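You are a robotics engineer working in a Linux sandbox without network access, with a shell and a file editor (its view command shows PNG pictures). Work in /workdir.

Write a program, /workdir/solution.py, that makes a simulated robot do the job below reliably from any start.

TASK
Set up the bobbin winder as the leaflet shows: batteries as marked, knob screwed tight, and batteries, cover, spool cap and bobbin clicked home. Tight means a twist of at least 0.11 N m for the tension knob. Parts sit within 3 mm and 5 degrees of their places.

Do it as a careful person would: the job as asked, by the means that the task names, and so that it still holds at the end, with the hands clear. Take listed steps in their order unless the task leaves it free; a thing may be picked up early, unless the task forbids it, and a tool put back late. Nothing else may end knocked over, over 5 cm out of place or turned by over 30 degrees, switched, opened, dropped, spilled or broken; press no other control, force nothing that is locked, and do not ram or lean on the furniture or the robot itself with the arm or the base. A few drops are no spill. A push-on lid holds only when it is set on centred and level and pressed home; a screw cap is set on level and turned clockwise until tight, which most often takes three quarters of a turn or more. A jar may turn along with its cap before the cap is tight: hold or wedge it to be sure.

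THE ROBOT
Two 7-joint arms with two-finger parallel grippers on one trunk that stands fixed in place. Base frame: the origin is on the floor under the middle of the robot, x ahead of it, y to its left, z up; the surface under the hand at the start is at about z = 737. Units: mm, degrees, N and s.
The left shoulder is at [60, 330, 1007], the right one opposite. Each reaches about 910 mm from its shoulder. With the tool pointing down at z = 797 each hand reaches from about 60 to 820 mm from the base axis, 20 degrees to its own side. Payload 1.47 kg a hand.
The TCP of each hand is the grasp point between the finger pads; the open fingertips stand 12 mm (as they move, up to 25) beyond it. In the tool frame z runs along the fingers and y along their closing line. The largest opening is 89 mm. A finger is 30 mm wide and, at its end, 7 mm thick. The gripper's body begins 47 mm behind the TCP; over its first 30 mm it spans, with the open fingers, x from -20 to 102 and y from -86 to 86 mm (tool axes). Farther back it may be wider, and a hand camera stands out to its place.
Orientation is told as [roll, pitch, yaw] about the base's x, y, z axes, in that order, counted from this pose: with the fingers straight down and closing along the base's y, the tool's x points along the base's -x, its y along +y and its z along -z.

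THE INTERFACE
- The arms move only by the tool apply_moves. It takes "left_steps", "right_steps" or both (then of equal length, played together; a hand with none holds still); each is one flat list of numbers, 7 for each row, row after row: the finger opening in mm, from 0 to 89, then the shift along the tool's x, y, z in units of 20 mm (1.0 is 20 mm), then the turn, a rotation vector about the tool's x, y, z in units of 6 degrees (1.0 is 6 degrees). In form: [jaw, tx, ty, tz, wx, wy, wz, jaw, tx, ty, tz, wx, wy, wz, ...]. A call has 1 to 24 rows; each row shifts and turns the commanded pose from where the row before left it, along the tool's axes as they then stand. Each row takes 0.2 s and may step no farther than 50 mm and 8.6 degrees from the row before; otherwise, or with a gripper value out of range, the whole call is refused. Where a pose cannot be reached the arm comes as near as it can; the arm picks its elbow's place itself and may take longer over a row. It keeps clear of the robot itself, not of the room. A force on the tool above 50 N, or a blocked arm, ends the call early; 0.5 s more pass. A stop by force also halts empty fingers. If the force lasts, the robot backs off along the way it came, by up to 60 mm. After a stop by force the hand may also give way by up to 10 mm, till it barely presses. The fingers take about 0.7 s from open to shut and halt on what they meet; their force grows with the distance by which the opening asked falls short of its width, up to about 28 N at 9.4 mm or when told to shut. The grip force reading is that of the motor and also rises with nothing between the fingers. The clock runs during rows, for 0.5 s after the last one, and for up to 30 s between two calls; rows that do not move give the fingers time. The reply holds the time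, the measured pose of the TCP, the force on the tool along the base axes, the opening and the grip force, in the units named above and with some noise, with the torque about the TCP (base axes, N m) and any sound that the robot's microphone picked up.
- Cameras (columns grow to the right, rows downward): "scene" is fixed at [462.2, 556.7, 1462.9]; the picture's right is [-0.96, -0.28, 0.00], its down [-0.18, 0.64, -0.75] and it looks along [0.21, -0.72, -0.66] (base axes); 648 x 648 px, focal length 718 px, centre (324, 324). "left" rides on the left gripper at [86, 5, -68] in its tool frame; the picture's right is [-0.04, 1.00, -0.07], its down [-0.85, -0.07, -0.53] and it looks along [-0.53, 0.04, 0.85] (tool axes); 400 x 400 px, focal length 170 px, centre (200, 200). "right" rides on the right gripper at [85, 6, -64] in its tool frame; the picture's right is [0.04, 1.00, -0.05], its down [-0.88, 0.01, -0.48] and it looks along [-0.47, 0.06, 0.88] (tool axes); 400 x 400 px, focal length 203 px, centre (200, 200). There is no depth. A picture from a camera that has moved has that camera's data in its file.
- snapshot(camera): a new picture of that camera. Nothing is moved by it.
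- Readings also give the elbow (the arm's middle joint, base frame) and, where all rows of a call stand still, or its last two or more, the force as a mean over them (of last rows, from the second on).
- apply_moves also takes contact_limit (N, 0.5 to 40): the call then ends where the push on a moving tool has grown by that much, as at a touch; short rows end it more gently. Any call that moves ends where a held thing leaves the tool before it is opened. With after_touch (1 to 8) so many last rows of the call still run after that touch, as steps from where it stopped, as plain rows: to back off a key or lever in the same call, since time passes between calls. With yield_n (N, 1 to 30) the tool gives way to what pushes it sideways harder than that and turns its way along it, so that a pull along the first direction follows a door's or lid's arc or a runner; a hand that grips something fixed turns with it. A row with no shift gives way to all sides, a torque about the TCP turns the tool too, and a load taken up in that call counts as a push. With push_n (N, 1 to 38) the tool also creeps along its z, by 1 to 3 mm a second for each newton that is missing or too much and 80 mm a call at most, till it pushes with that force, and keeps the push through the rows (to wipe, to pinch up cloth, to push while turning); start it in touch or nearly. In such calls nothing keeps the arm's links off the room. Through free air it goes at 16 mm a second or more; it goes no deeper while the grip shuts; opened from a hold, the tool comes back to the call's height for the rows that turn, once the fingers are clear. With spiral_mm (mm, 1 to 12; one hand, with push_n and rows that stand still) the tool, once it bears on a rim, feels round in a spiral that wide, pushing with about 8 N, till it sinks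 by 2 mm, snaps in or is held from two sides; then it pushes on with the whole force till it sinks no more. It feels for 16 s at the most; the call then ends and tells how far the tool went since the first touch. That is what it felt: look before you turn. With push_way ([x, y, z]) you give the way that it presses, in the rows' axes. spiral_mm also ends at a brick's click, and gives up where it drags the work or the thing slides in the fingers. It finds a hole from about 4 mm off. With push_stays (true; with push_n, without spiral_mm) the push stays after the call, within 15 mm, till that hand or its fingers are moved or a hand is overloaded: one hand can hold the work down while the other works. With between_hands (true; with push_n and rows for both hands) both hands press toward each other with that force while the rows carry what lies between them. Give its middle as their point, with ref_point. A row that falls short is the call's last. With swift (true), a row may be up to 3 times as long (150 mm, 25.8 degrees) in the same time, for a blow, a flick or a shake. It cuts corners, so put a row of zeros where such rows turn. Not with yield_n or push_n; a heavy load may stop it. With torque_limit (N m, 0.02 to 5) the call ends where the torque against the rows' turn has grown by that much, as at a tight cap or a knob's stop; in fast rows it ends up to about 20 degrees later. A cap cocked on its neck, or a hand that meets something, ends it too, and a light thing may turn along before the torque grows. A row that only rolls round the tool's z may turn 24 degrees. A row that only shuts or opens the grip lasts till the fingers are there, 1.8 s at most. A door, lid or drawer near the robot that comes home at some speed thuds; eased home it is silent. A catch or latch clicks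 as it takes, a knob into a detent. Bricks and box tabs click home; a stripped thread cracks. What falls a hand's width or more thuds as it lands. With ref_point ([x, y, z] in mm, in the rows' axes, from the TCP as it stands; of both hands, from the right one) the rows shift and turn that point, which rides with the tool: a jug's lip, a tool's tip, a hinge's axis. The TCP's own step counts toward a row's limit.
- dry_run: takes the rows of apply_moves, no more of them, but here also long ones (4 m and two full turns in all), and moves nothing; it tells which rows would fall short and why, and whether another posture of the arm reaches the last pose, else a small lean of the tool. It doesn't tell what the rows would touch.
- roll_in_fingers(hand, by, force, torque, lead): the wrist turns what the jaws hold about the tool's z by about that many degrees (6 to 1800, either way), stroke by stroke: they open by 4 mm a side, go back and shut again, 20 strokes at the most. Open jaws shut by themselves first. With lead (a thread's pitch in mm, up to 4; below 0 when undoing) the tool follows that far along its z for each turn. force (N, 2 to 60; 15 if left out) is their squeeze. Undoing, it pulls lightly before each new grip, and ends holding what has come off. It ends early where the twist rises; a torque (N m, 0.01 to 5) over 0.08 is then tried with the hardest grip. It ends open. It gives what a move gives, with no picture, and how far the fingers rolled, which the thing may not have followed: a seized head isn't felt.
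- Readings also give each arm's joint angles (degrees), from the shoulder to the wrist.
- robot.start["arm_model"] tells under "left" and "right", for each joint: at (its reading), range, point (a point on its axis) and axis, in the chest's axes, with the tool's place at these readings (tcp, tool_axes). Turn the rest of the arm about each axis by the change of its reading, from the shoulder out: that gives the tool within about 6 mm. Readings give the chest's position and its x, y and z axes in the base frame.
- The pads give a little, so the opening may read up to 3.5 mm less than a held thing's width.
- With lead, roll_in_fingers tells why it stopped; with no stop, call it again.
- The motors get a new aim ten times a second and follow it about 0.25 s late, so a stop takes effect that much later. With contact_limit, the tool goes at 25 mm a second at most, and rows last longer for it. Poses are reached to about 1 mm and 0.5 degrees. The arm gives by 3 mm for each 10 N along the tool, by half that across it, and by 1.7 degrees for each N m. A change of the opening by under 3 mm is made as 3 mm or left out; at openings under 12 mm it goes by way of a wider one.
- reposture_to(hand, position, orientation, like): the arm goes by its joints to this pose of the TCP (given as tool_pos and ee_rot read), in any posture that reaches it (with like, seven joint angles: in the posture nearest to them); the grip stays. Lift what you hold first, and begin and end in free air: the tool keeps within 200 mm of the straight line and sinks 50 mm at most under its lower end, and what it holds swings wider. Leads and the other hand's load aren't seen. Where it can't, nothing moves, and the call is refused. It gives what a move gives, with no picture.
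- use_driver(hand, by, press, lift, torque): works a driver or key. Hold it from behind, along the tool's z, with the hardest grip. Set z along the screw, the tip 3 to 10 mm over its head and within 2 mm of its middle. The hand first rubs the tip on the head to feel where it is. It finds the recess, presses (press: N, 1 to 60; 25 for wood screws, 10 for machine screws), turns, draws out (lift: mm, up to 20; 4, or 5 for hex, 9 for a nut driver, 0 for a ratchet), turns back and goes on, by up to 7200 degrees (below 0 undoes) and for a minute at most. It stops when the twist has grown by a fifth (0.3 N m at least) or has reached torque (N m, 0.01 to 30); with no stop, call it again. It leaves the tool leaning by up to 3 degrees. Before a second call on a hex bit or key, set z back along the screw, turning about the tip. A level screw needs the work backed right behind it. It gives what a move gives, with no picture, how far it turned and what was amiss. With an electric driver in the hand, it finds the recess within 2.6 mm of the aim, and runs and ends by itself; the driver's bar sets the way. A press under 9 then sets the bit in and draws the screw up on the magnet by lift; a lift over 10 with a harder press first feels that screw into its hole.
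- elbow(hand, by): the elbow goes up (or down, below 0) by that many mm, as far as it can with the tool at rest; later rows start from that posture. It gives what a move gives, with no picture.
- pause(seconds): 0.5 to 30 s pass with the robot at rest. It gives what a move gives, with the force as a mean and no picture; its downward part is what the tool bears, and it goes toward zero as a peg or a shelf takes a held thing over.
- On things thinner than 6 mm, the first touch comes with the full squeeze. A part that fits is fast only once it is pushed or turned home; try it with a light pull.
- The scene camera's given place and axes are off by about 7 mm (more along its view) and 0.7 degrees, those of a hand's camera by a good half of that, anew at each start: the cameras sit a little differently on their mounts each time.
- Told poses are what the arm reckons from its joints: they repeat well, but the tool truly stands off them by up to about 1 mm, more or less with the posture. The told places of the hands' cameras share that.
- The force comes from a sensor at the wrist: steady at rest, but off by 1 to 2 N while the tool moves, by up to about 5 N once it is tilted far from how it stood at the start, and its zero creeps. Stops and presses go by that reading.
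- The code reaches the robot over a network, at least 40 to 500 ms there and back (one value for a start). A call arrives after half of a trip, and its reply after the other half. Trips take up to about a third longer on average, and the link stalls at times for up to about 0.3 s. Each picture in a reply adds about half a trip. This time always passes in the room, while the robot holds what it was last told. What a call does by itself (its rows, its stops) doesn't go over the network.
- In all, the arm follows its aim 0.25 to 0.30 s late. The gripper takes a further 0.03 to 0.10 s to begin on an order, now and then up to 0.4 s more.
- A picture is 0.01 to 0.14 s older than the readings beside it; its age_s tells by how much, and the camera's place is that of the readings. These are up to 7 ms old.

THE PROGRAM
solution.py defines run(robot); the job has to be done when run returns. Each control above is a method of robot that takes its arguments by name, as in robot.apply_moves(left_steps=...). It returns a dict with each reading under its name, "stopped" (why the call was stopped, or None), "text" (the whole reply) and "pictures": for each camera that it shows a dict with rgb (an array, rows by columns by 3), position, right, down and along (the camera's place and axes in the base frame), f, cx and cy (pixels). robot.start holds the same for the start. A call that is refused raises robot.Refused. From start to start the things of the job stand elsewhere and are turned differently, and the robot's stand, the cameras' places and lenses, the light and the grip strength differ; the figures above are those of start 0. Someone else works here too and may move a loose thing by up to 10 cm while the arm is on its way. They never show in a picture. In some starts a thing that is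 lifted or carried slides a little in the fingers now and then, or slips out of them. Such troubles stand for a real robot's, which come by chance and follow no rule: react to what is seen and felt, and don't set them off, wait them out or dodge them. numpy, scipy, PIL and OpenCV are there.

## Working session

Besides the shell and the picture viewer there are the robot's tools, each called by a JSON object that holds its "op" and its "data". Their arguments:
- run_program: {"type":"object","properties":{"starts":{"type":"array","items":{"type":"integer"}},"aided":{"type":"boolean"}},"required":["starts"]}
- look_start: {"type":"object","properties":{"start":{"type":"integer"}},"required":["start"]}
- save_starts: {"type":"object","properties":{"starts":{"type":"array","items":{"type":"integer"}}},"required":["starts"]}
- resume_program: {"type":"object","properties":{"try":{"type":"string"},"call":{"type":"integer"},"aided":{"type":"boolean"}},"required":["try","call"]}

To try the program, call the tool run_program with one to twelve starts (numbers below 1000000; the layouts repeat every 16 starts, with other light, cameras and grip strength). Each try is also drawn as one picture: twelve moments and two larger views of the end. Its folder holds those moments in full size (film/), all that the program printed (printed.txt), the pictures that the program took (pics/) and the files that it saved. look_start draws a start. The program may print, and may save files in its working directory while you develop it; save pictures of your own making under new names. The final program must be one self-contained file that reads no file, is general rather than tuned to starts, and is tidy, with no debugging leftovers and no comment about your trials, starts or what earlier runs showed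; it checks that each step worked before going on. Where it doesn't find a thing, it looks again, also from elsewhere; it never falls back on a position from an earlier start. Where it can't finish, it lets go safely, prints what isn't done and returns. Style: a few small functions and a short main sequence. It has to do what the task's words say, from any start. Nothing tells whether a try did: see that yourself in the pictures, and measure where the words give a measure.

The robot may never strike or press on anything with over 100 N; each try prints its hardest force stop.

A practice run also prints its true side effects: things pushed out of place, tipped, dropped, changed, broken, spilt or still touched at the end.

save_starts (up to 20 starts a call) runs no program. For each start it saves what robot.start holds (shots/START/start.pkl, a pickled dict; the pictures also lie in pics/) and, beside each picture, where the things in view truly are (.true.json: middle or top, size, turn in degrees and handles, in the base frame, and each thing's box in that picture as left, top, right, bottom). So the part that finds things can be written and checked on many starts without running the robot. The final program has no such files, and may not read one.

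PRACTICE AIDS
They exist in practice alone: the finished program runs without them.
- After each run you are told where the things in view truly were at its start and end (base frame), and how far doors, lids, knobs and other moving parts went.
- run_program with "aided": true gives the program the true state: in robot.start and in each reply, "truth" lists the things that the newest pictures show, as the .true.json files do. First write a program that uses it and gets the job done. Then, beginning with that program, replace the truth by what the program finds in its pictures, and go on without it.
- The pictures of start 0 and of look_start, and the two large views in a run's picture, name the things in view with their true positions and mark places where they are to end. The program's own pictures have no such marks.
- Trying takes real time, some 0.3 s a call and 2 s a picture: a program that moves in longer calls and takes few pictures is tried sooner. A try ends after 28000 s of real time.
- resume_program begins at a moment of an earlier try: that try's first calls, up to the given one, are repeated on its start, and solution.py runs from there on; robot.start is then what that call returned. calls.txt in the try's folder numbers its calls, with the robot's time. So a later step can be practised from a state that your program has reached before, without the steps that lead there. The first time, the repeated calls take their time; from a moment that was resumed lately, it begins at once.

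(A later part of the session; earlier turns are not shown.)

{"op": "run_program", "data": {"starts": [4,14,15,20], "aided": true}}

```text
start 4: the program ran to its end; ended at 395 s after 203 calls; force stops 0; side effects: none; picture: runs/014_start4/film.png
truly, at the start (base frame, mm): large thread spool middle [743.0, -180.0, 766.0], turned 168.0 degrees; battery middle [702.0, 223.0, 752.0], turned 175.0 degrees; battery middle [709.0, 306.0, 752.0], turned -5.0 degrees; battery cover middle [803.0, 251.0, 756.0], turned 12.0 degrees; tension knob middle [640.0, -157.0, 749.0], turned -26.0 degrees; spool cap middle [723.0, -231.0, 748.0], turned 100.0 degrees; large bobbin middle [608.0, -206.0, 745.0], turned -135.0 degrees; orange thread reel middle [534.0, 772.0, 749.0], turned -95.0 degrees; bobbin winder middle [664.0, 32.0, 783.0], turned -95.0 degrees; green-edged project board middle [684.0, 30.0, 737.0], turned -95.0 degrees
truly, at the end (base frame, mm): large thread spool middle [743.0, -180.0, 766.0], turned 168.0 degrees; battery cover middle [694.0, 29.0, 780.0], turned -95.0 degrees; tension knob middle [640.0, -157.0, 749.0], turned -26.0 degrees; spool cap middle [723.0, -231.0, 748.0], turned 100.0 degrees; large bobbin middle [608.0, -206.0, 745.0], turned -135.0 degrees; bobbin winder middle [665.0, 32.0, 783.0], turned -95.0 degrees; green-edged project board middle [684.0, 30.0, 737.0], turned -95.0 degrees; pattern binder middle [847.0, -510.0, 890.0], turned -105.0 degrees
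FAILED stopped in row 13 (right hand): the arm was blocked; the commanded pose is now the measured one

start 14: the program ran to its end; ended at 836 s after 347 calls; force stops 0; side effects: none; picture: runs/014_start14/film.png
truly, at the start (base frame, mm): large thread spool middle [729.0, -199.0, 772.0], turned 4.0 degrees; battery middle [650.0, 211.0, 756.0], turned -177.0 degrees; battery middle [645.0, 297.0, 756.0], turned -177.0 degrees; battery cover middle [723.0, 247.0, 761.0], turned 95.0 degrees; tension knob middle [639.0, -196.0, 752.0], turned 85.0 degrees; spool cap middle [749.0, -287.0, 752.0], turned 36.0 degrees; large bobbin middle [639.0, -237.0, 749.0], turned -57.0 degrees; orange thread reel middle [402.0, 720.0, 752.0], turned -87.0 degrees; case middle [608.0, 757.0, 762.0], turned -87.0 degrees; bobbin winder middle [643.0, 7.0, 792.0], turned -87.0 degrees
truly, at the end (base frame, mm): large thread spool middle [606.0, 79.0, 800.0], turned 32.0 degrees; battery cover middle [678.0, 9.0, 787.0], turned 93.0 degrees; tension knob middle [608.0, 8.0, 790.0], turned -170.0 degrees; spool cap middle [606.0, 79.0, 838.0], turned 89.0 degrees; large bobbin middle [616.0, -63.0, 791.0], turned -42.0 degrees; bobbin winder middle [644.0, 7.0, 792.0], turned -87.0 degrees; green-edged project board middle [662.0, 8.0, 740.0], turned -87.0 degrees

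start 15: the program ran to its end; ended at 763 s after 347 calls; force stops 0; side effects: none; picture: runs/014_start15/film.png
truly, at the start (base frame, mm): large thread spool middle [710.0, -294.0, 778.0], turned -143.0 degrees; battery middle [668.0, 106.0, 765.0], turned 177.0 degrees; battery middle [673.0, 191.0, 765.0], turned -3.0 degrees; battery cover middle [762.0, 158.0, 769.0], turned 174.0 degrees; tension knob middle [620.0, -352.0, 761.0], turned 84.0 degrees; spool cap middle [694.0, -361.0, 761.0], turned -52.0 degrees; large bobbin middle [625.0, -281.0, 758.0], turned -160.0 degrees; orange thread reel middle [482.0, 644.0, 762.0], turned -93.0 degrees; bobbin winder middle [637.0, -91.0, 796.0], turned -93.0 degrees; case middle [691.0, 657.0, 770.0], turned -93.0 degrees; green-edged project board middle [655.0, -93.0, 750.0], turned -93.0 degrees
truly, at the end (base frame, mm): large thread spool middle [607.0, -26.0, 802.0], turned -124.0 degrees; battery cover middle [663.0, -94.0, 791.0], turned 87.0 degrees; tension knob middle [602.0, -88.0, 794.0], turned -167.0 degrees; spool cap middle [607.0, -26.0, 836.0], turned -28.0 degrees; large bobbin middle [602.0, -150.0, 795.0], turned -148.0 degrees; bobbin winder middle [633.0, -93.0, 796.0], turned -93.0 degrees; green-edged project board middle [656.0, -92.0, 750.0], turned -93.0 degrees

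start 20: the program ran to its end; ended at 385 s after 202 calls; force stops 0; side effects: none; picture: runs/014_start20/film.png
truly, at the start (base frame, mm): large thread spool middle [743.0, -179.0, 766.0], turned 168.0 degrees; battery middle [702.0, 224.0, 752.0], turned 175.0 degrees; battery middle [709.0, 307.0, 752.0], turned -5.0 degrees; battery cover middle [803.0, 251.0, 756.0], turned 12.0 degrees; tension knob middle [640.0, -157.0, 749.0], turned -26.0 degrees; spool cap middle [723.0, -231.0, 748.0], turned 100.0 degrees; large bobbin middle [608.0, -205.0, 745.0], turned -135.0 degrees; orange thread reel middle [534.0, 772.0, 749.0], turned -95.0 degrees; pattern binder middle [847.0, -510.0, 890.0], turned -105.0 degrees; case middle [743.0, 778.0, 757.0], turned -95.0 degrees; bobbin winder middle [664.0, 32.0, 783.0], turned -95.0 degrees
truly, at the end (base frame, mm): large thread spool middle [743.0, -179.0, 766.0], turned 168.0 degrees; battery cover middle [695.0, 29.0, 780.0], turned -95.0 degrees; tension knob middle [640.0, -157.0, 749.0], turned -26.0 degrees; spool cap middle [723.0, -231.0, 748.0], turned 100.0 degrees; large bobbin middle [608.0, -205.0, 745.0], turned -135.0 degrees; bobbin winder middle [665.0, 32.0, 783.0], turned -95.0 degrees; green-edged project board middle [684.0, 30.0, 737.0], turned -95.0 degrees; pattern binder middle [847.0, -510.0, 890.0], turned -105.0 degrees
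FAILED stopped in row 13 (right hand): the arm was blocked (forearm on something outside); the commanded pose is now the measured one
```

```bash
cd /workdir && python3 dev/summ.py 14
```

```text
start4 | batt L7 t7.5 d7.0 *snap p-0.5 | batt L6 t18.6 d4.7 *snap p-0.4 | cove L6 t21.1 d3.3 <TROUBLE stopped in row 11 (right hand): the arm was blocked (forearm on something outside); the comm> <TROUBLE stopped in row 12 (right hand): the arm was blocked (forearm on something outside); the comm> <TROUBLE stopped in row 13 (right hand): the arm was blocked; the commanded pose is now the measured > <TROUBLE stopped in row 13 (right hand): the arm was blocked (forearm on something outside); the comm> <TROUBLE stopped in row 13 (right hand): the arm was blocked; the commanded pose is now the measured > <TROUBLE stopped in row 13 (right hand): the arm was blocked; the commanded pose is now the measured > <PRINT FAILED stopped in row 13 (right hand): the arm was blocked; the commanded pose is now the meas> cpu 8.15
start14 | batt L7 t9.0 d8.2 *snap p0.3 | batt L5 t8.9 d8.8 *snap p0.2 | cove L4 t1.5 d1.4 *snap p-0.0 | knob R3 t6.8 d6.8 p6.9 k3.3 k2.1 k0.3 p0.1 | spoo R2 t0.5 d0.5 p0.3 | cap R3 t1.5 d1.4 *snap p0.3 | bobb R2 t1.3 d1.2 *snap p0.4 cpu 13.14
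start15 | batt L9 w0.65 t9.1 d8.7 seated[-0.5,0.5,7.3]0.74 *snap p0.6 | batt L8 w0.67 t7.9 d7.6 *snap p0.8 | cove L7 t15.4 d1.0 *snap p-0.9 | knob R2 t4.8 d4.8 p4.6 k2.9 k1.7 k1.3 p-0.6 | spoo R2 t0.1 d-0.0 p0.2 | cap R3 t9.4 S[-6.4,-3.1,0.3] d0.3 *snap p-0.2 | bobb R2 t0.8 d0.5 seated[0.7,-0.1,6.4]0.77 *snap p-0.1 cpu 13.3
start20 | batt L7 t8.0 d7.0 seated[-0.2,0.5,6.1]0.67 *snap p1.3 | batt L6 t8.0 d7.0 seated[-0.5,0.7,6.2]0.69 *snap p0.2 | cove L6 t4.0 d3.8 <TROUBLE stopped in row 11 (right hand): the arm was blocked (forearm on something outside); the comm> <TROUBLE stopped in row 13 (right hand): the arm was blocked (forearm on something outside); the comm> <TROUBLE stopped in row 13 (right hand): the arm was blocked (forearm on something outside); the comm> <TROUBLE stopped in row 13 (right hand): the arm was blocked (forearm on something outside); the comm> <TROUBLE stopped in row 13 (right hand): the arm was blocked (forearm on something outside); the comm> <TROUBLE stopped in row 13 (right hand): the arm was blocked (forearm on something outside); the comm> <PRINT FAILED stopped in row 13 (right hand): the arm was blocked (forearm on something outside); the> cpu 6.84
```

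```bash
cd /workdir && wc -l dev/src/*.py && cat dev/build.sh && cat dev/src/a_head.py dev/src/b_model.py
```

```text
   64 dev/src/a_head.py
   77 dev/src/b_model.py
  191 dev/src/c_hand.py
  236 dev/src/d_view.py
   69 dev/src/dbg.py
  197 dev/src/e_bench.py
  278 dev/src/f_job.py
 1112 total
#!/bin/bash
# dev build: with logging
cd /workdir && cat dev/src/?_*.py dev/src/dbg.py > solution.py && python3 -c "import solution" && wc -l solution.py
"""Sets up the bobbin winder: batteries, cover, tension knob, spool, spool cap and bobbin.

Poses are 4 x 4 matrices in the base frame; lengths are in mm and angles in degrees.
"""
from copy import copy
from dataclasses import dataclass
from itertools import islice, product

import cv2
import numpy as np
from numpy.linalg import inv, norm
from scipy import ndimage
from scipy.spatial.transform import Rotation


class Failed(Exception):
    """A step did not work."""


# ---------------------------------------------------------------- poses

def shift(x=0.0, y=0.0, z=0.0):
    pose = np.eye(4)
    pose[:3, 3] = x, y, z
    return pose


def turn(x=0.0, y=0.0, z=0.0):
    pose = np.eye(4)
    pose[:3, :3] = cv2.Rodrigues(np.radians([x, y, z]))[0]
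    return pose


def sized(scale):
    return np.diag([scale, scale, scale, 1])


def scale_of(pose):
    return norm(pose[:, 0])


def turn_of(pose):
    return Rotation.from_matrix(pose[:3, :3]).as_rotvec(degrees=True)


def place_of(pose):
    return pose[:3, 3]


def heading(vector):
    return np.degrees(np.arctan2(vector[1], vector[0]))


def wrapped(angle):
    return (angle + 180) % 360 - 180


def moved(pose, points):
    return np.asarray(points) @ pose[:3, :3].T + pose[:3, 3]


DOWN = turn(x=180)        # fingers down, camera on the far side
TOLD_ZERO = turn(y=180)   # the pose that the robot counts its angles from


# ---------------------------------------------------------------- the kit's shapes, at scale 1

def cylinder(radius, low, high, x=0.0, y=0.0):
    a = np.linspace(0, 2 * np.pi, 32, endpoint=False)
    return np.vstack([np.c_[x + radius * np.cos(a), y + radius * np.sin(a), np.full(32, z)] for z in (low, high)])


def block(depth, width, low, high, x=0.0, y=0.0):
    us, vs = (np.linspace(-side / 2, side / 2, int(side / 10) + 2) for side in (depth, width))
    rim = list(product(us, vs[[0, -1]])) + list(product(us[[0, -1]], vs[1:-1]))
    return np.array([(x + u, y + v, z) for u, v in rim for z in (low, high)])


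def lying(points):
    return moved(turn(y=90), points)


# The winder's frame: origin under its middle, x toward the battery bays, y toward the spool pin.
PIN, POST, SPINDLE = (-31.25, 68.75), (-33.2, 2.9), (-29.3, -62.85)
HOLDER, BAYS = (31.6, 0.0), ((31.6, -27.0), (31.6, 27.0))
PLATE_TOP, LABEL_TOP = 23.6, 27.7
WINDER = [(np.vstack([block(120.7, 195.2, 12.3, 22.1), block(117.5, 192.6, 12.3, PLATE_TOP)]), "white"),
          (cylinder(17.7, PLATE_TOP, 25.4, *PIN), "red"),
          (cylinder(19.85, PLATE_TOP, 34.4, *SPINDLE), "teal")]
BODY = block(125, 200, 0, PLATE_TOP)
FITTINGS = [block(6, 6, PLATE_TOP, 90.7, *PIN), block(6, 6, PLATE_TOP, 51.5, *SPINDLE),
            block(6, 6, PLATE_TOP, 45.5, *POST), cylinder(10.6, PLATE_TOP, 34.0, *POST),
            *[block(32, 3, PLATE_TOP, 46.0, HOLDER[0], y) for y in (-53, 0, 53)],
            *[block(30, 5, PLATE_TOP, 46.0, x, y + end) for (x, y), end in product(BAYS, (-20, 20))]]


@dataclass(eq=False)
class Part:
    """A kind of loose part. Its frame has z up as it is fitted, and x along it if it is long."""
    name: str
    shape: list      # convex pieces with their colours; a piece with none has no clear outline
    width: float     # between the fingers
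    hold: float      # how far down the fingertips reach
    top: float
    seat: float      # the height of its origin on the winder
    entry: float     # this far above its seat it is clear of what takes it
    caught: float    # and from this far down it is guided by it
    tilts: tuple     # the angles about its y at which it can lie
    clicks: bool = True

    @property
    def points(self):
        return np.vstack([points for points, _ in self.shape])

    def resting(self, tilt=0):
        return shift(z=-moved(turn(y=tilt), self.points)[:, 2].min()) @ turn(y=tilt)


@dataclass(eq=False)
class Piece:
    """A part as it was seen."""
    part: Part
    pose: np.ndarray
    tilt: float = 0
    score: float = 0


BATTERY = Part("battery", [(lying(cylinder(12.4, -24.2, 8.5)), "blue"), (lying(cylinder(12.4, 8.5, 22.9)), "white")],
               width=25.2, hold=-5.0, top=12.3, seat=40.2, entry=19.0, caught=13.5, tilts=(0, 90, -90))
COVER = Part("cover", [(block(118.3, 39.4, 32.8, 33.2), "mint"), (block(118.3, 39.4, 0, 33.2), None)],
             width=40.0, hold=14.0, top=34.3, seat=23.6, entry=30.0, caught=12.0, tilts=(0,))
KNOB = Part("tension knob", [(np.vstack([cylinder(12.75, 0, 15.5), cylinder(11.5, 0, 17.0)]), "black")],
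            width=25.4, hold=3.0, top=17.7, seat=35.0, entry=12.0, caught=8.0, tilts=(0, 90), clicks=False)
SPOOL = Part("spool", [(cylinder(16.5, 4.5, 51.5), "purple"), (cylinder(17.6, 52.0, 53.8), "white"),
                       (cylinder(17.6, 0, 1.8), None)],
             width=34.5, hold=28.0, top=54.0, seat=25.4, entry=66.0, caught=40.0, tilts=(0, 90), clicks=False)
CAP = Part("spool cap", [(cylinder(18.1, 0, 2.5), "red"), (cylinder(7.45, 0, 16.8), "red")],
           width=15.0, hold=6.0, top=16.8, seat=80.2, entry=12.0, caught=6.0, tilts=(0, 127, 180))
BOBBIN = Part("bobbin", [(cylinder(12.4, 0, 10.4), "gold")],
              width=24.6, hold=2.0, top=11.1, seat=39.4, entry=14.0, caught=9.0, tilts=(0, 90))
PARTS = BATTERY, COVER, KNOB, SPOOL, CAP, BOBBIN
```

```bash
cd /workdir && cat dev/src/c_hand.py dev/src/d_view.py
```

```text
# ---------------------------------------------------------------- hands

TABLE_LEVEL = 745.0    # a first guess only; it is measured before anything is touched
CLEAR_HEIGHT = 125.0   # above the board


def tip_length(jaw):
    """How far the fingertips stand beyond the TCP at this opening."""
    return np.sqrt(55 ** 2 - ((jaw - 19) / 2) ** 2) - 30


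def gripper_boxes(jaw):
    """Boxes in the tool's frame that enclose the hand, each as its lowest and its highest corner."""
    pad, tip = jaw / 2, tip_length(jaw)
    finger = [((-15, pad, tip - 12), (15, pad + 7, tip)), ((-15, pad, -50), (15, pad + 14, tip - 12))]
    finger += [((-8, pad, -75), (8, min(pad + out, 86), tip - back)) for out, back in ((26, 43), (39, 52), (52, 61))]
    other = [((low[0], -high[1], low[2]), (high[0], -low[1], high[2])) for low, high in finger]
    palm = [((-22, -54, -80), (22, 54, -47))]
    wrist = [((-38, -54, -260), (38, 54, -80)), ((-58, -18, -125), (0, 18, -80))]
    camera = [((30, -10, -125), (80, 10, -80)), ((66, -25, -105), (112, 25, -52))]
    return np.array(finger + other + palm + wrist + camera)


def bounds(points):
    return np.array([[points.min(0), points.max(0)]])


def corners(boxes):
    return np.array([list(product(*zip(low, high))) for low, high in boxes])


def tool_pose(place, tilt, yaw):
    return shift(*place) @ turn(*tilt) @ turn(z=yaw) @ DOWN


class Hand:
    """One arm with its gripper and its camera."""

    def __init__(self, robot, name):
        self.robot, self.name = robot, name
        self.shoulder = np.add(robot.start["chest position"], robot.start["arm_model"][name]["point"][0])
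        self.mount = np.zeros(6)             # how far the camera sits off its told place
        self.winder = shift(z=TABLE_LEVEL)   # the winder's pose and size, as this arm reckons them
        self.held = None                     # the piece in the fingers, with its pose in the tool's frame
        self.heard = ""
        self.read(robot.start)
        self.jaw, self.idle_force = self.opening, self.force

    @property
    def level(self):
        return self.winder[2, 3]

    def read(self, reply, aim=None):
        """Takes over a reply's readings; aim is the commanded pose, where it is known."""
        self.pose = shift(*reply[self.name + "_tool_pos"])
        self.pose[:3, :3] = Rotation.from_euler("xyz", reply[self.name + "_ee_rot"], degrees=True).as_matrix()
        self.aim = self.pose = self.pose @ TOLD_ZERO
        if aim is not None and self.is_at(aim):
            off = inv(self.pose) @ aim
            self.aim = self.pose @ shift(*0.6 * place_of(off)) @ turn(*0.6 * turn_of(off))
        self.opening = reply[self.name + "_opening"]
        self.force, self.moment = np.array(reply[self.name + "_wrist_force"]), np.array(reply[self.name + "_moment"])
        self.heard += str(reply.get("heard", ""))
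        return reply

    def is_at(self, pose):
        off = inv(self.pose) @ pose
        return norm(place_of(off)) < 1.7 and norm(turn_of(off)) < 1.0

    def play(self, rows, aim=None, **options):
        steps = [float(value) for row in rows for value in (self.jaw, *row)]
        reply = self.robot.apply_moves(**{self.name + "_steps": steps}, **options)
        return self.read(reply, aim)["stopped"]

    def coordinates(self, pose):
        """Place, tilt and yaw of a pose; the yaw is counted so that the wrist never passes its end stop."""
        axis = np.array([pose[1, 2], -pose[0, 2]])
        tilt = axis * heading((-pose[2, 2], norm(axis))) / max(norm(axis), 1e-9)
        outward = heading(place_of(pose) - self.shoulder)
        return np.r_[place_of(pose), tilt, outward + wrapped(heading((turn(*-tilt) @ pose)[:, 0]) - outward)]

    def line(self, start, end, step=30.0):
        """The poses on the straight way from start to end, one for each row."""
        start, end = self.coordinates(start), self.coordinates(end)
        change = end - start
        count = int(max(norm(change[:3]) / step, (norm(change[3:5]) + abs(change[5])) / 8)) + 1
        return [tool_pose(c[:3], c[3:5], c[5]) for c in np.linspace(start, end, count + 1)[1:]]

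    def move(self, stations, step=30.0, **options):
        """Goes through the stations; tells why it stopped, if it did."""
        poses = [self.aim]
        for station in [*stations, stations[-1]]:
            poses += self.line(poses[-1], station, step)
        steps = [inv(a) @ b for a, b in zip(poses, poses[1:])]
        rows = [(*place_of(s) / 20, *turn_of(s) / 6) for s in steps]
        for i in range(0, len(rows), 24):
            stopped = self.play(rows[i:i + 24], poses[min(i + 24, len(rows))], **options)
            if stopped:
                return stopped
        return None

    def go(self, *stations, step=30.0, **options):
        """Goes through free air and makes sure that it arrives."""
        for _ in range(4):
            stopped = self.move(stations, step, **options)
            if stopped:
                raise Failed(stopped)
            if self.is_at(stations[-1]):
                self.idle_force = self.force
                return
            stations = stations[-1:]
        raise Failed(f"the {self.name} hand falls short of its pose")

    def touch(self, goal, force=3.0):
        """Goes slowly toward the goal; tells whether it met something on the way."""
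        return bool(self.move([goal], step=3.0, contact_limit=force))

    def bear_down(self, force, lowest, click=False):
        """Presses straight down, giving way sideways, till the tool sinks no more or something clicks."""
        for _ in range(60):
            height, felt = self.pose[2, 3], self.force - self.idle_force
            self.nudge([*np.clip(0.12 * felt[:2], -1, 1), np.clip(0.3 * (felt[2] - force - 1.5), -2.5, 2.5)])
            borne = self.force[2] - self.idle_force[2] > force - 1 and height - self.pose[2, 3] < 0.3
            if borne or self.pose[2, 3] < lowest or (click and "snap" in self.heard):
                return

    def ease_off(self):
        """Takes the load off the tool."""
        self.move([self.pose], step=4.0)

    def nudge(self, way):
        aim = shift(*way) @ self.aim
        if not self.play([(*np.dot(way, aim[:3, :3]) / 20, 0, 0, 0), np.zeros(6), np.zeros(6)]):
            self.aim = aim

    def feel_round(self, width):
        """Feels for a hole in a spiral, from the rim on which the tool bears."""
        self.play([np.zeros(6)] * 4, push_n=8, spiral_mm=width, push_way=(-self.pose[2, :3]).tolist())

    def grip(self, jaw):
        self.jaw = jaw
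        self.play([np.zeros(6)], self.aim)

    def stretch(self, pose):
        """How far the wrist is from the shoulder at this pose; the arm is straight at 649."""
        x, y, z = moved(inv(pose), self.shoulder)
        return np.hypot(np.hypot(x, y) - 76, z + 247)

    def wrist_turn(self, pose):
        """About how far the last joint is from the middle of its range at this pose."""
        return abs(self.coordinates(pose)[5] - heading(moved(pose, (0, 0, -247)) - self.shoulder))

    def within_reach(self, pose):
        """The pose, drawn toward the shoulder as far as needed."""
        while self.stretch(pose) > 640:
            back = (self.shoulder - place_of(pose))[:2]
            pose = shift(*2 * back / norm(back)) @ pose
        return pose

    def aloft(self, pose):
        """The pose, raised till the whole hand is above all that stands on the board."""
        lowest = moved(pose, corners(gripper_boxes(19)))[..., 2].min()
        return self.within_reach(shift(z=max(0, self.level + CLEAR_HEIGHT - lowest)) @ pose)

    def travel(self, goal):
        """Goes up, across and down to the goal."""
        self.go(self.aloft(self.aim), self.aloft(goal), goal)

    def home(self):
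        return shift(*self.shoulder + (400, 0, -40)) @ turn(y=-10) @ DOWN

    def unfold(self):
        """Goes home by the joints, into the posture that leaves the wrist free to turn both ways."""
        angles = Rotation.from_matrix((self.home() @ TOLD_ZERO)[:3, :3]).as_euler("xyz", degrees=True)
        self.read(self.robot.reposture_to(hand=self.name, position=place_of(self.home()).tolist(),
                                          orientation=angles.tolist(), like=[0, 0, 0, 110, 0, 50, 0]))

    def look(self):
        view = View(self.robot.snapshot(camera=self.name)["pictures"][self.name], self)
        return view.without([moved(self.pose @ self.held.pose, self.held.part.points)]) if self.held else view

    def look_at(self, target, distance, lean=25, spin=0):
        """Takes a picture of the target from above, with the target clear of the fingers."""
        turned = turn(z=heading(target - self.shoulder)) @ turn(y=-lean) @ turn(z=spin) @ DOWN
        self.travel(self.aloft(shift(*target) @ turned @ shift(0.35 * distance - 86, 0, 68 - 0.94 * distance)))
        return self.look()


    def look_twice(self, target, distance=230):
        return [self.look_at(target, distance, spin=spin) for spin in (-55, 55)]

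# ---------------------------------------------------------------- pictures

# For each colour: the mix of channels in which it stands out, its range of hue and its least saturation.
TONES = {"white": ((0.33, 0.34, 0.33), None, None), "black": ((-0.33, -0.34, -0.33), None, None),
         "red": ((1, -1, 0), (-28, 24), 0.38), "gold": ((0.7, 0.3, -1), (27, 65), 0.38),
         "teal": ((-1, 0.6, 0.3), (135, 205), 0.12), "mint": ((-1, 1, 0.3), (135, 205), 0.12),
         "blue": ((-0.6, -0.4, 1), (203, 247), 0.38), "purple": ((0.4, -1, 0.6), (250, 310), 0.25)}


class View:
    """A picture of a hand's camera, evened out to a neutral grey."""

    def __init__(self, picture, hand):
        self.hand, self.tool, self.masks = hand, hand.pose, {}
        self.told = shift(*picture["position"])
        self.told[:3, :3] = np.transpose([picture["right"], picture["down"], picture["along"]])
        self.focal, self.centre = picture["f"], np.array([picture["cx"], picture["cy"]]) - 0.5
        rgb = cv2.GaussianBlur(np.float32(picture["rgb"]), (0, 0), 0.7) + 1
        self.size = rgb.shape[:2]
        self.hidden = self.cover(moved(self.tool, corners(gripper_boxes(hand.opening)[:-4])), grow=4)
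        seen = rgb[~self.hidden]
        self.rgb = rgb / np.median(seen / seen.mean(1, keepdims=True), 0) * np.float32(100 / np.median(seen))

    def camera(self, mount=None):
        mount = self.hand.mount if mount is None else mount
        return self.told @ shift(*mount[:3]) @ turn(*mount[3:])

    def project(self, points, mount=None):
        local = moved(inv(self.camera(mount)), points)
        return local[..., :2] / np.maximum(local[..., 2:], 10) * self.focal + self.centre

    def on_level(self, pixels, height):
        """The points at this height that the pixels show."""
        camera = self.camera()
        rays = np.c_[(pixels - self.centre) / self.focal, np.ones(len(pixels))] @ camera[:3, :3].T
        return place_of(camera) + rays * (height - camera[2, 3]) / np.minimum(rays[:, 2:], -0.05)

    def cover(self, solids, grow=0):
        """The pixels that these convex solids cover."""
        mask = np.zeros(self.size, np.uint8)
        for points in solids:
            cv2.fillConvexPoly(mask, cv2.convexHull(np.int32(16 * self.project(points))), 1, shift=4)
        return cv2.dilate(mask, np.ones((2 * grow + 1,) * 2)) > 0

    def without(self, solids):
        """The same view, leaving aside what these solids cover."""
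        view = copy(self)
        view.hidden = self.hidden | self.cover(solids, grow=3)
        return view

    def shows(self, pixels):
        return ndimage.map_coordinates(~self.hidden[4:-4, 4:-4], pixels.T[::-1] - 4, order=0)

    def tone(self, name, pixels):
        channel = self.rgb @ np.float32(TONES[name][0])
        return ndimage.map_coordinates(channel, [pixels[..., 1], pixels[..., 0]], order=1, mode="nearest")

    def coloured(self, name):
        """The pixels of this colour."""
        if name not in self.masks:
            self.masks[name] = self.classify(name)
        return self.masks[name] & ~self.hidden

    def classify(self, name):
        hue, saturation, value = cv2.split(cv2.cvtColor(cv2.GaussianBlur(self.rgb, (0, 0), 0.8), cv2.COLOR_RGB2HSV))
        _, hues, least = TONES[name]
        if hues:
            return ((hue - hues[0]) % 360 < hues[1] - hues[0]) & (saturation > least) & (value > 18)
        if name == "white":
            bright = value > 1.22 * cv2.medianBlur(np.uint8(np.minimum(value, 255)), 121)
            return (saturation < 0.25) & bright & ~self.coloured("teal")
        ring = [np.roll(value, step, (0, 1)) for step in np.int32(cylinder(27, 0, 0)[:32:2, :2])]
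        dark = (saturation < 0.35) & (value < 0.8 * np.sort(ring, axis=0)[4]) & ~self.coloured("purple")
        return ndimage.binary_opening(dark, cv2.getStructuringElement(cv2.MORPH_ELLIPSE, (11, 11)))

    def patches(self, name, height):
        """Middle, heading, length and width of each patch of this colour, taken to lie at this height."""
        mask = cv2.morphologyEx(np.uint8(self.coloured(name)), cv2.MORPH_OPEN, np.ones((3, 3)))
        for contour in cv2.findContours(mask, cv2.RETR_LIST, cv2.CHAIN_APPROX_SIMPLE)[0]:
            if cv2.contourArea(contour, oriented=True) < -25:
                middle, (a, b), angle = cv2.minAreaRect(np.float32(self.on_level(contour[:, 0], height)[:, :2]))
                yield np.array(middle), angle + 90 * (b > a), max(a, b), min(a, b)

    def edges(self, points, tone, reach, mount=None, behind=()):
        """Seeks the true edge across the outline of a convex solid, up to reach pixels away.

        Gives the outline's samples as blends of the solid's points, their normals, the edge
        found for each, and how many samples were in sight.
        """
        pixels = self.project(points, mount)
        blend, normals = outline(pixels)
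        at = blend @ pixels
        in_sight = self.shows(at)
        if len(behind):
            in_sight &= ndimage.map_coordinates(~self.cover(behind, grow=1), at.T[::-1], order=0)
        blend, normals, at = blend[in_sight], normals[in_sight], at[in_sight]
        if not len(at):
            return blend, normals, at, 0
        offsets = np.arange(-reach, reach + 0.01, 0.1)
        across = at[:, None] + normals[:, None] * offsets[:, None]
        drop = self.tone(tone, across - 0.7 * normals[:, None]) - self.tone(tone, across + 0.7 * normals[:, None])
        drop = ndimage.gaussian_filter1d(drop, 5, mode="nearest")
        peaks = (drop >= ndimage.maximum_filter1d(drop, 5, mode="constant", cval=np.inf)) * drop
        best = np.argmax(peaks * np.exp(-0.4 * (offsets / reach) ** 2), axis=1)
        edge = at + normals * offsets[best, None]
        strength = peaks[np.arange(len(best)), best] * self.shows(edge)
        found = strength > max(2.0, 0.35 * np.percentile(strength, 75))
        return blend[found], normals[found], edge[found], len(at)


def outline(pixels, gap=2.5):
    """Samples round the convex hull of the pixels, as blends of them, and their outward normals."""
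    hull = cv2.convexHull(np.float32(pixels), returnPoints=False)[:, 0]
    sides = pixels[np.roll(hull, -1)] - pixels[hull]
    ends = np.r_[0, np.cumsum(norm(sides, axis=1))]
    along = np.arange(gap / 2, ends[-1], max(gap, ends[-1] / 300))
    side = np.searchsorted(ends, along) - 1
    share = (along - ends[side]) / np.diff(ends)[side]
    blend = np.zeros((len(along), len(pixels)))
    blend[np.arange(len(along)), hull[side]] = 1 - share
    blend[np.arange(len(along)), np.roll(hull, -1)[side]] = share
    return blend, sides[side, ::-1] * (1, -1) / np.diff(ends)[side, None]


def fit(views, shape, place, spread, reaches=(6, 3, 2)):
    """Lays a shape's outlines on the edges in the views.

    place(x) gives the shape's pose and the camera's mount for the unknowns x, which are expected
    within spread of 0. Gives x and the share of the outlines that was matched.
    """
    x, spread = np.zeros(len(spread)), np.array(spread, float)
    for reach in reaches:
        pose, mount = place(x)
        matches = []
        for view, (points, tone) in product(views, [piece for piece in shape if piece[1]]):
            hiding = [moved(pose, other) for other, its_tone in shape
                      if other is not points and (its_tone == tone or other[:, 2].min() >= points[:, 2].max())]
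            matches.append((view, points, *view.edges(moved(pose, points), tone, reach, mount, hiding)))

        def misses(x):
            pose, mount = place(x)
            return np.concatenate([((blend @ view.project(moved(pose, points), mount) - found) * normals).sum(1)
                                   for view, points, blend, normals, found, _ in matches])

        miss = misses(x)
        slopes = np.transpose([(misses(x + d) - miss) / 1e-4 for d in 1e-4 * np.eye(len(x))])
        for _ in range(6):
            weighted = slopes.T * 0.5 / (1 + (miss / (reach / 4)) ** 2)
            change = -np.linalg.solve(weighted @ slopes + np.diag(spread ** -2), weighted @ miss + x / spread ** 2)
            x, miss = x + change, miss + slopes @ change
    return x, np.sum(np.abs(miss) < 1.2) / max(sum(match[-1] for match in matches), 15)


def slid(pose, x):
    """The pose, shifted by x[:3] and turned about the upright by x[3]."""
    return shift(*place_of(pose) + x[:3]) @ turn(z=x[3]) @ shift(*-place_of(pose)) @ pose


def settle(views, shape, guess, spread, reaches=(8, 6, 4, 2)):
    """The pose near the guess at which the shape fits the views, and how well it does."""
    x, share = fit(views, shape, lambda x: (slid(guess, x), None), np.maximum(spread, 0.01), reaches)
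    return slid(guess, x), share


def likeness(view, shape, pose):
    """How well the colours in the view bear out the shape at this pose, up to 1."""
    solids = [moved(pose, points) for points, _ in shape]
    inside = view.cover(solids) & ~view.hidden
    around = view.cover(solids, grow=6) & ~view.cover(solids, grow=3) & ~view.hidden
    right = np.any([view.cover([solid]) & view.coloured(tone or shape[0][1])
                    for solid, (_, tone) in zip(solids, shape)], axis=0)
    return right.sum() / max(inside.sum(), 60) - (around & view.coloured(shape[0][1])).sum() / max(around.sum(), 1)


def spot_winder(view):
    """The winder's rough pose and size, from its red felt and its teal hub; None if it is not in view."""
    level, span = view.hand.level, np.subtract(SPINDLE, PIN)
    felts, hubs = ([middle for middle, _, length, width in view.patches(tone, level + 28) if width > 22 and length < 62]
                   for tone in ("red", "teal"))
    best, best_share = None, 0.6
    for felt, hub in product(felts, hubs):
        scale = norm(hub - felt) / norm(span)
        if 0.82 < scale < 1.2:
            yaw = heading(hub - felt) - heading(span)
            guess = shift(*felt, level) @ turn(z=yaw) @ sized(scale) @ inv(shift(*PIN))
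            x, share = fit([view], WINDER, lambda x: (slid(guess, x) @ sized(1 + x[4]), None), (9, 9, 0.01, 9, 0.1))
            if share > best_share:
                best, best_share = slid(guess, x) @ sized(1 + x[4]), share
    return best


def measure_winder(views, rough, height_spread):
    """The winder's pose and size and the camera's mount, from views from several sides."""
    def place(x):
        return slid(rough, x) @ sized(1 + x[4]), x[5:]

    x, share = fit(views, WINDER, place, (20, 20, height_spread, 9, 0.1, 3, 3, 6, 0.4, 0.4, 0.4), (12, 8, 4, 2, 2))
    log('measure', place_of(place(x)[0]), heading(place(x)[0][:, 0]), norm(place(x)[0][:, 0]) * 200, x[5:], share)
    if share < 0.75:
        raise Failed("the views of the winder do not agree")
    return place(x)


def match(views, part, guess, spread, tilt=0):
    """The piece near the guess, with a score of up to 1 for how well the views bear it out."""
    pose, share = settle(views, part.shape, guess, spread)
    score = (share + np.mean([likeness(view, part.shape, pose) for view in views])) / 2
    return Piece(part, pose, tilt, score - 0.05 * bool(tilt))


def spot_parts(views, part, floor=0.0):
    """All that may be a part of this kind, lying about this high above the board."""
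    hand = views[0].hand
    for view, tilt, (points, tone) in product(views, part.tilts, part.shape[:2 if part is SPOOL else 1]):
        rest = sized(scale_of(hand.winder)) @ shift(z=floor) @ part.resting(tilt)
        middle, (wide, long) = moved(rest, points).mean(0), sorted(np.ptp(moved(rest, points)[:, :2], axis=0))
        high = np.ptp(moved(rest, part.points)[:, 2])
        for at, yaw, length, width in view.patches(tone, hand.level + middle[2]):
            if 0.6 * long < length < 1.3 * long + 1.5 * high and 0.5 * wide < width < 1.3 * wide + high:
                for flip in range(0, 360, 90 if tilt else 180 if part is BATTERY else 360):
                    guess = shift(*at, hand.level) @ turn(z=yaw + flip) @ shift(-middle[0]) @ rest
                    yield match(views, part, guess, (6, 6, 6 if floor else 0, 20), tilt)


def plus_heading(views, bay):
    """Which way the mark in a bay wants the plus end: away from the mark's blue part."""
    def blue(view, side):
        points = [(bay[0] + x, bay[1] + side * y, LABEL_TOP) for x, y in product((-4, 4), (8, 11, 14, 17))]
        return view.tone("blue", view.project(moved(view.hand.winder, points))).mean()

    contrast = np.mean([blue(view, -1) - blue(view, 1) for view in views])
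    log('mark', contrast)
    if abs(contrast) < 8:
        raise Failed("the marks in the battery bays cannot be read")
    return 90 * np.sign(contrast)
```

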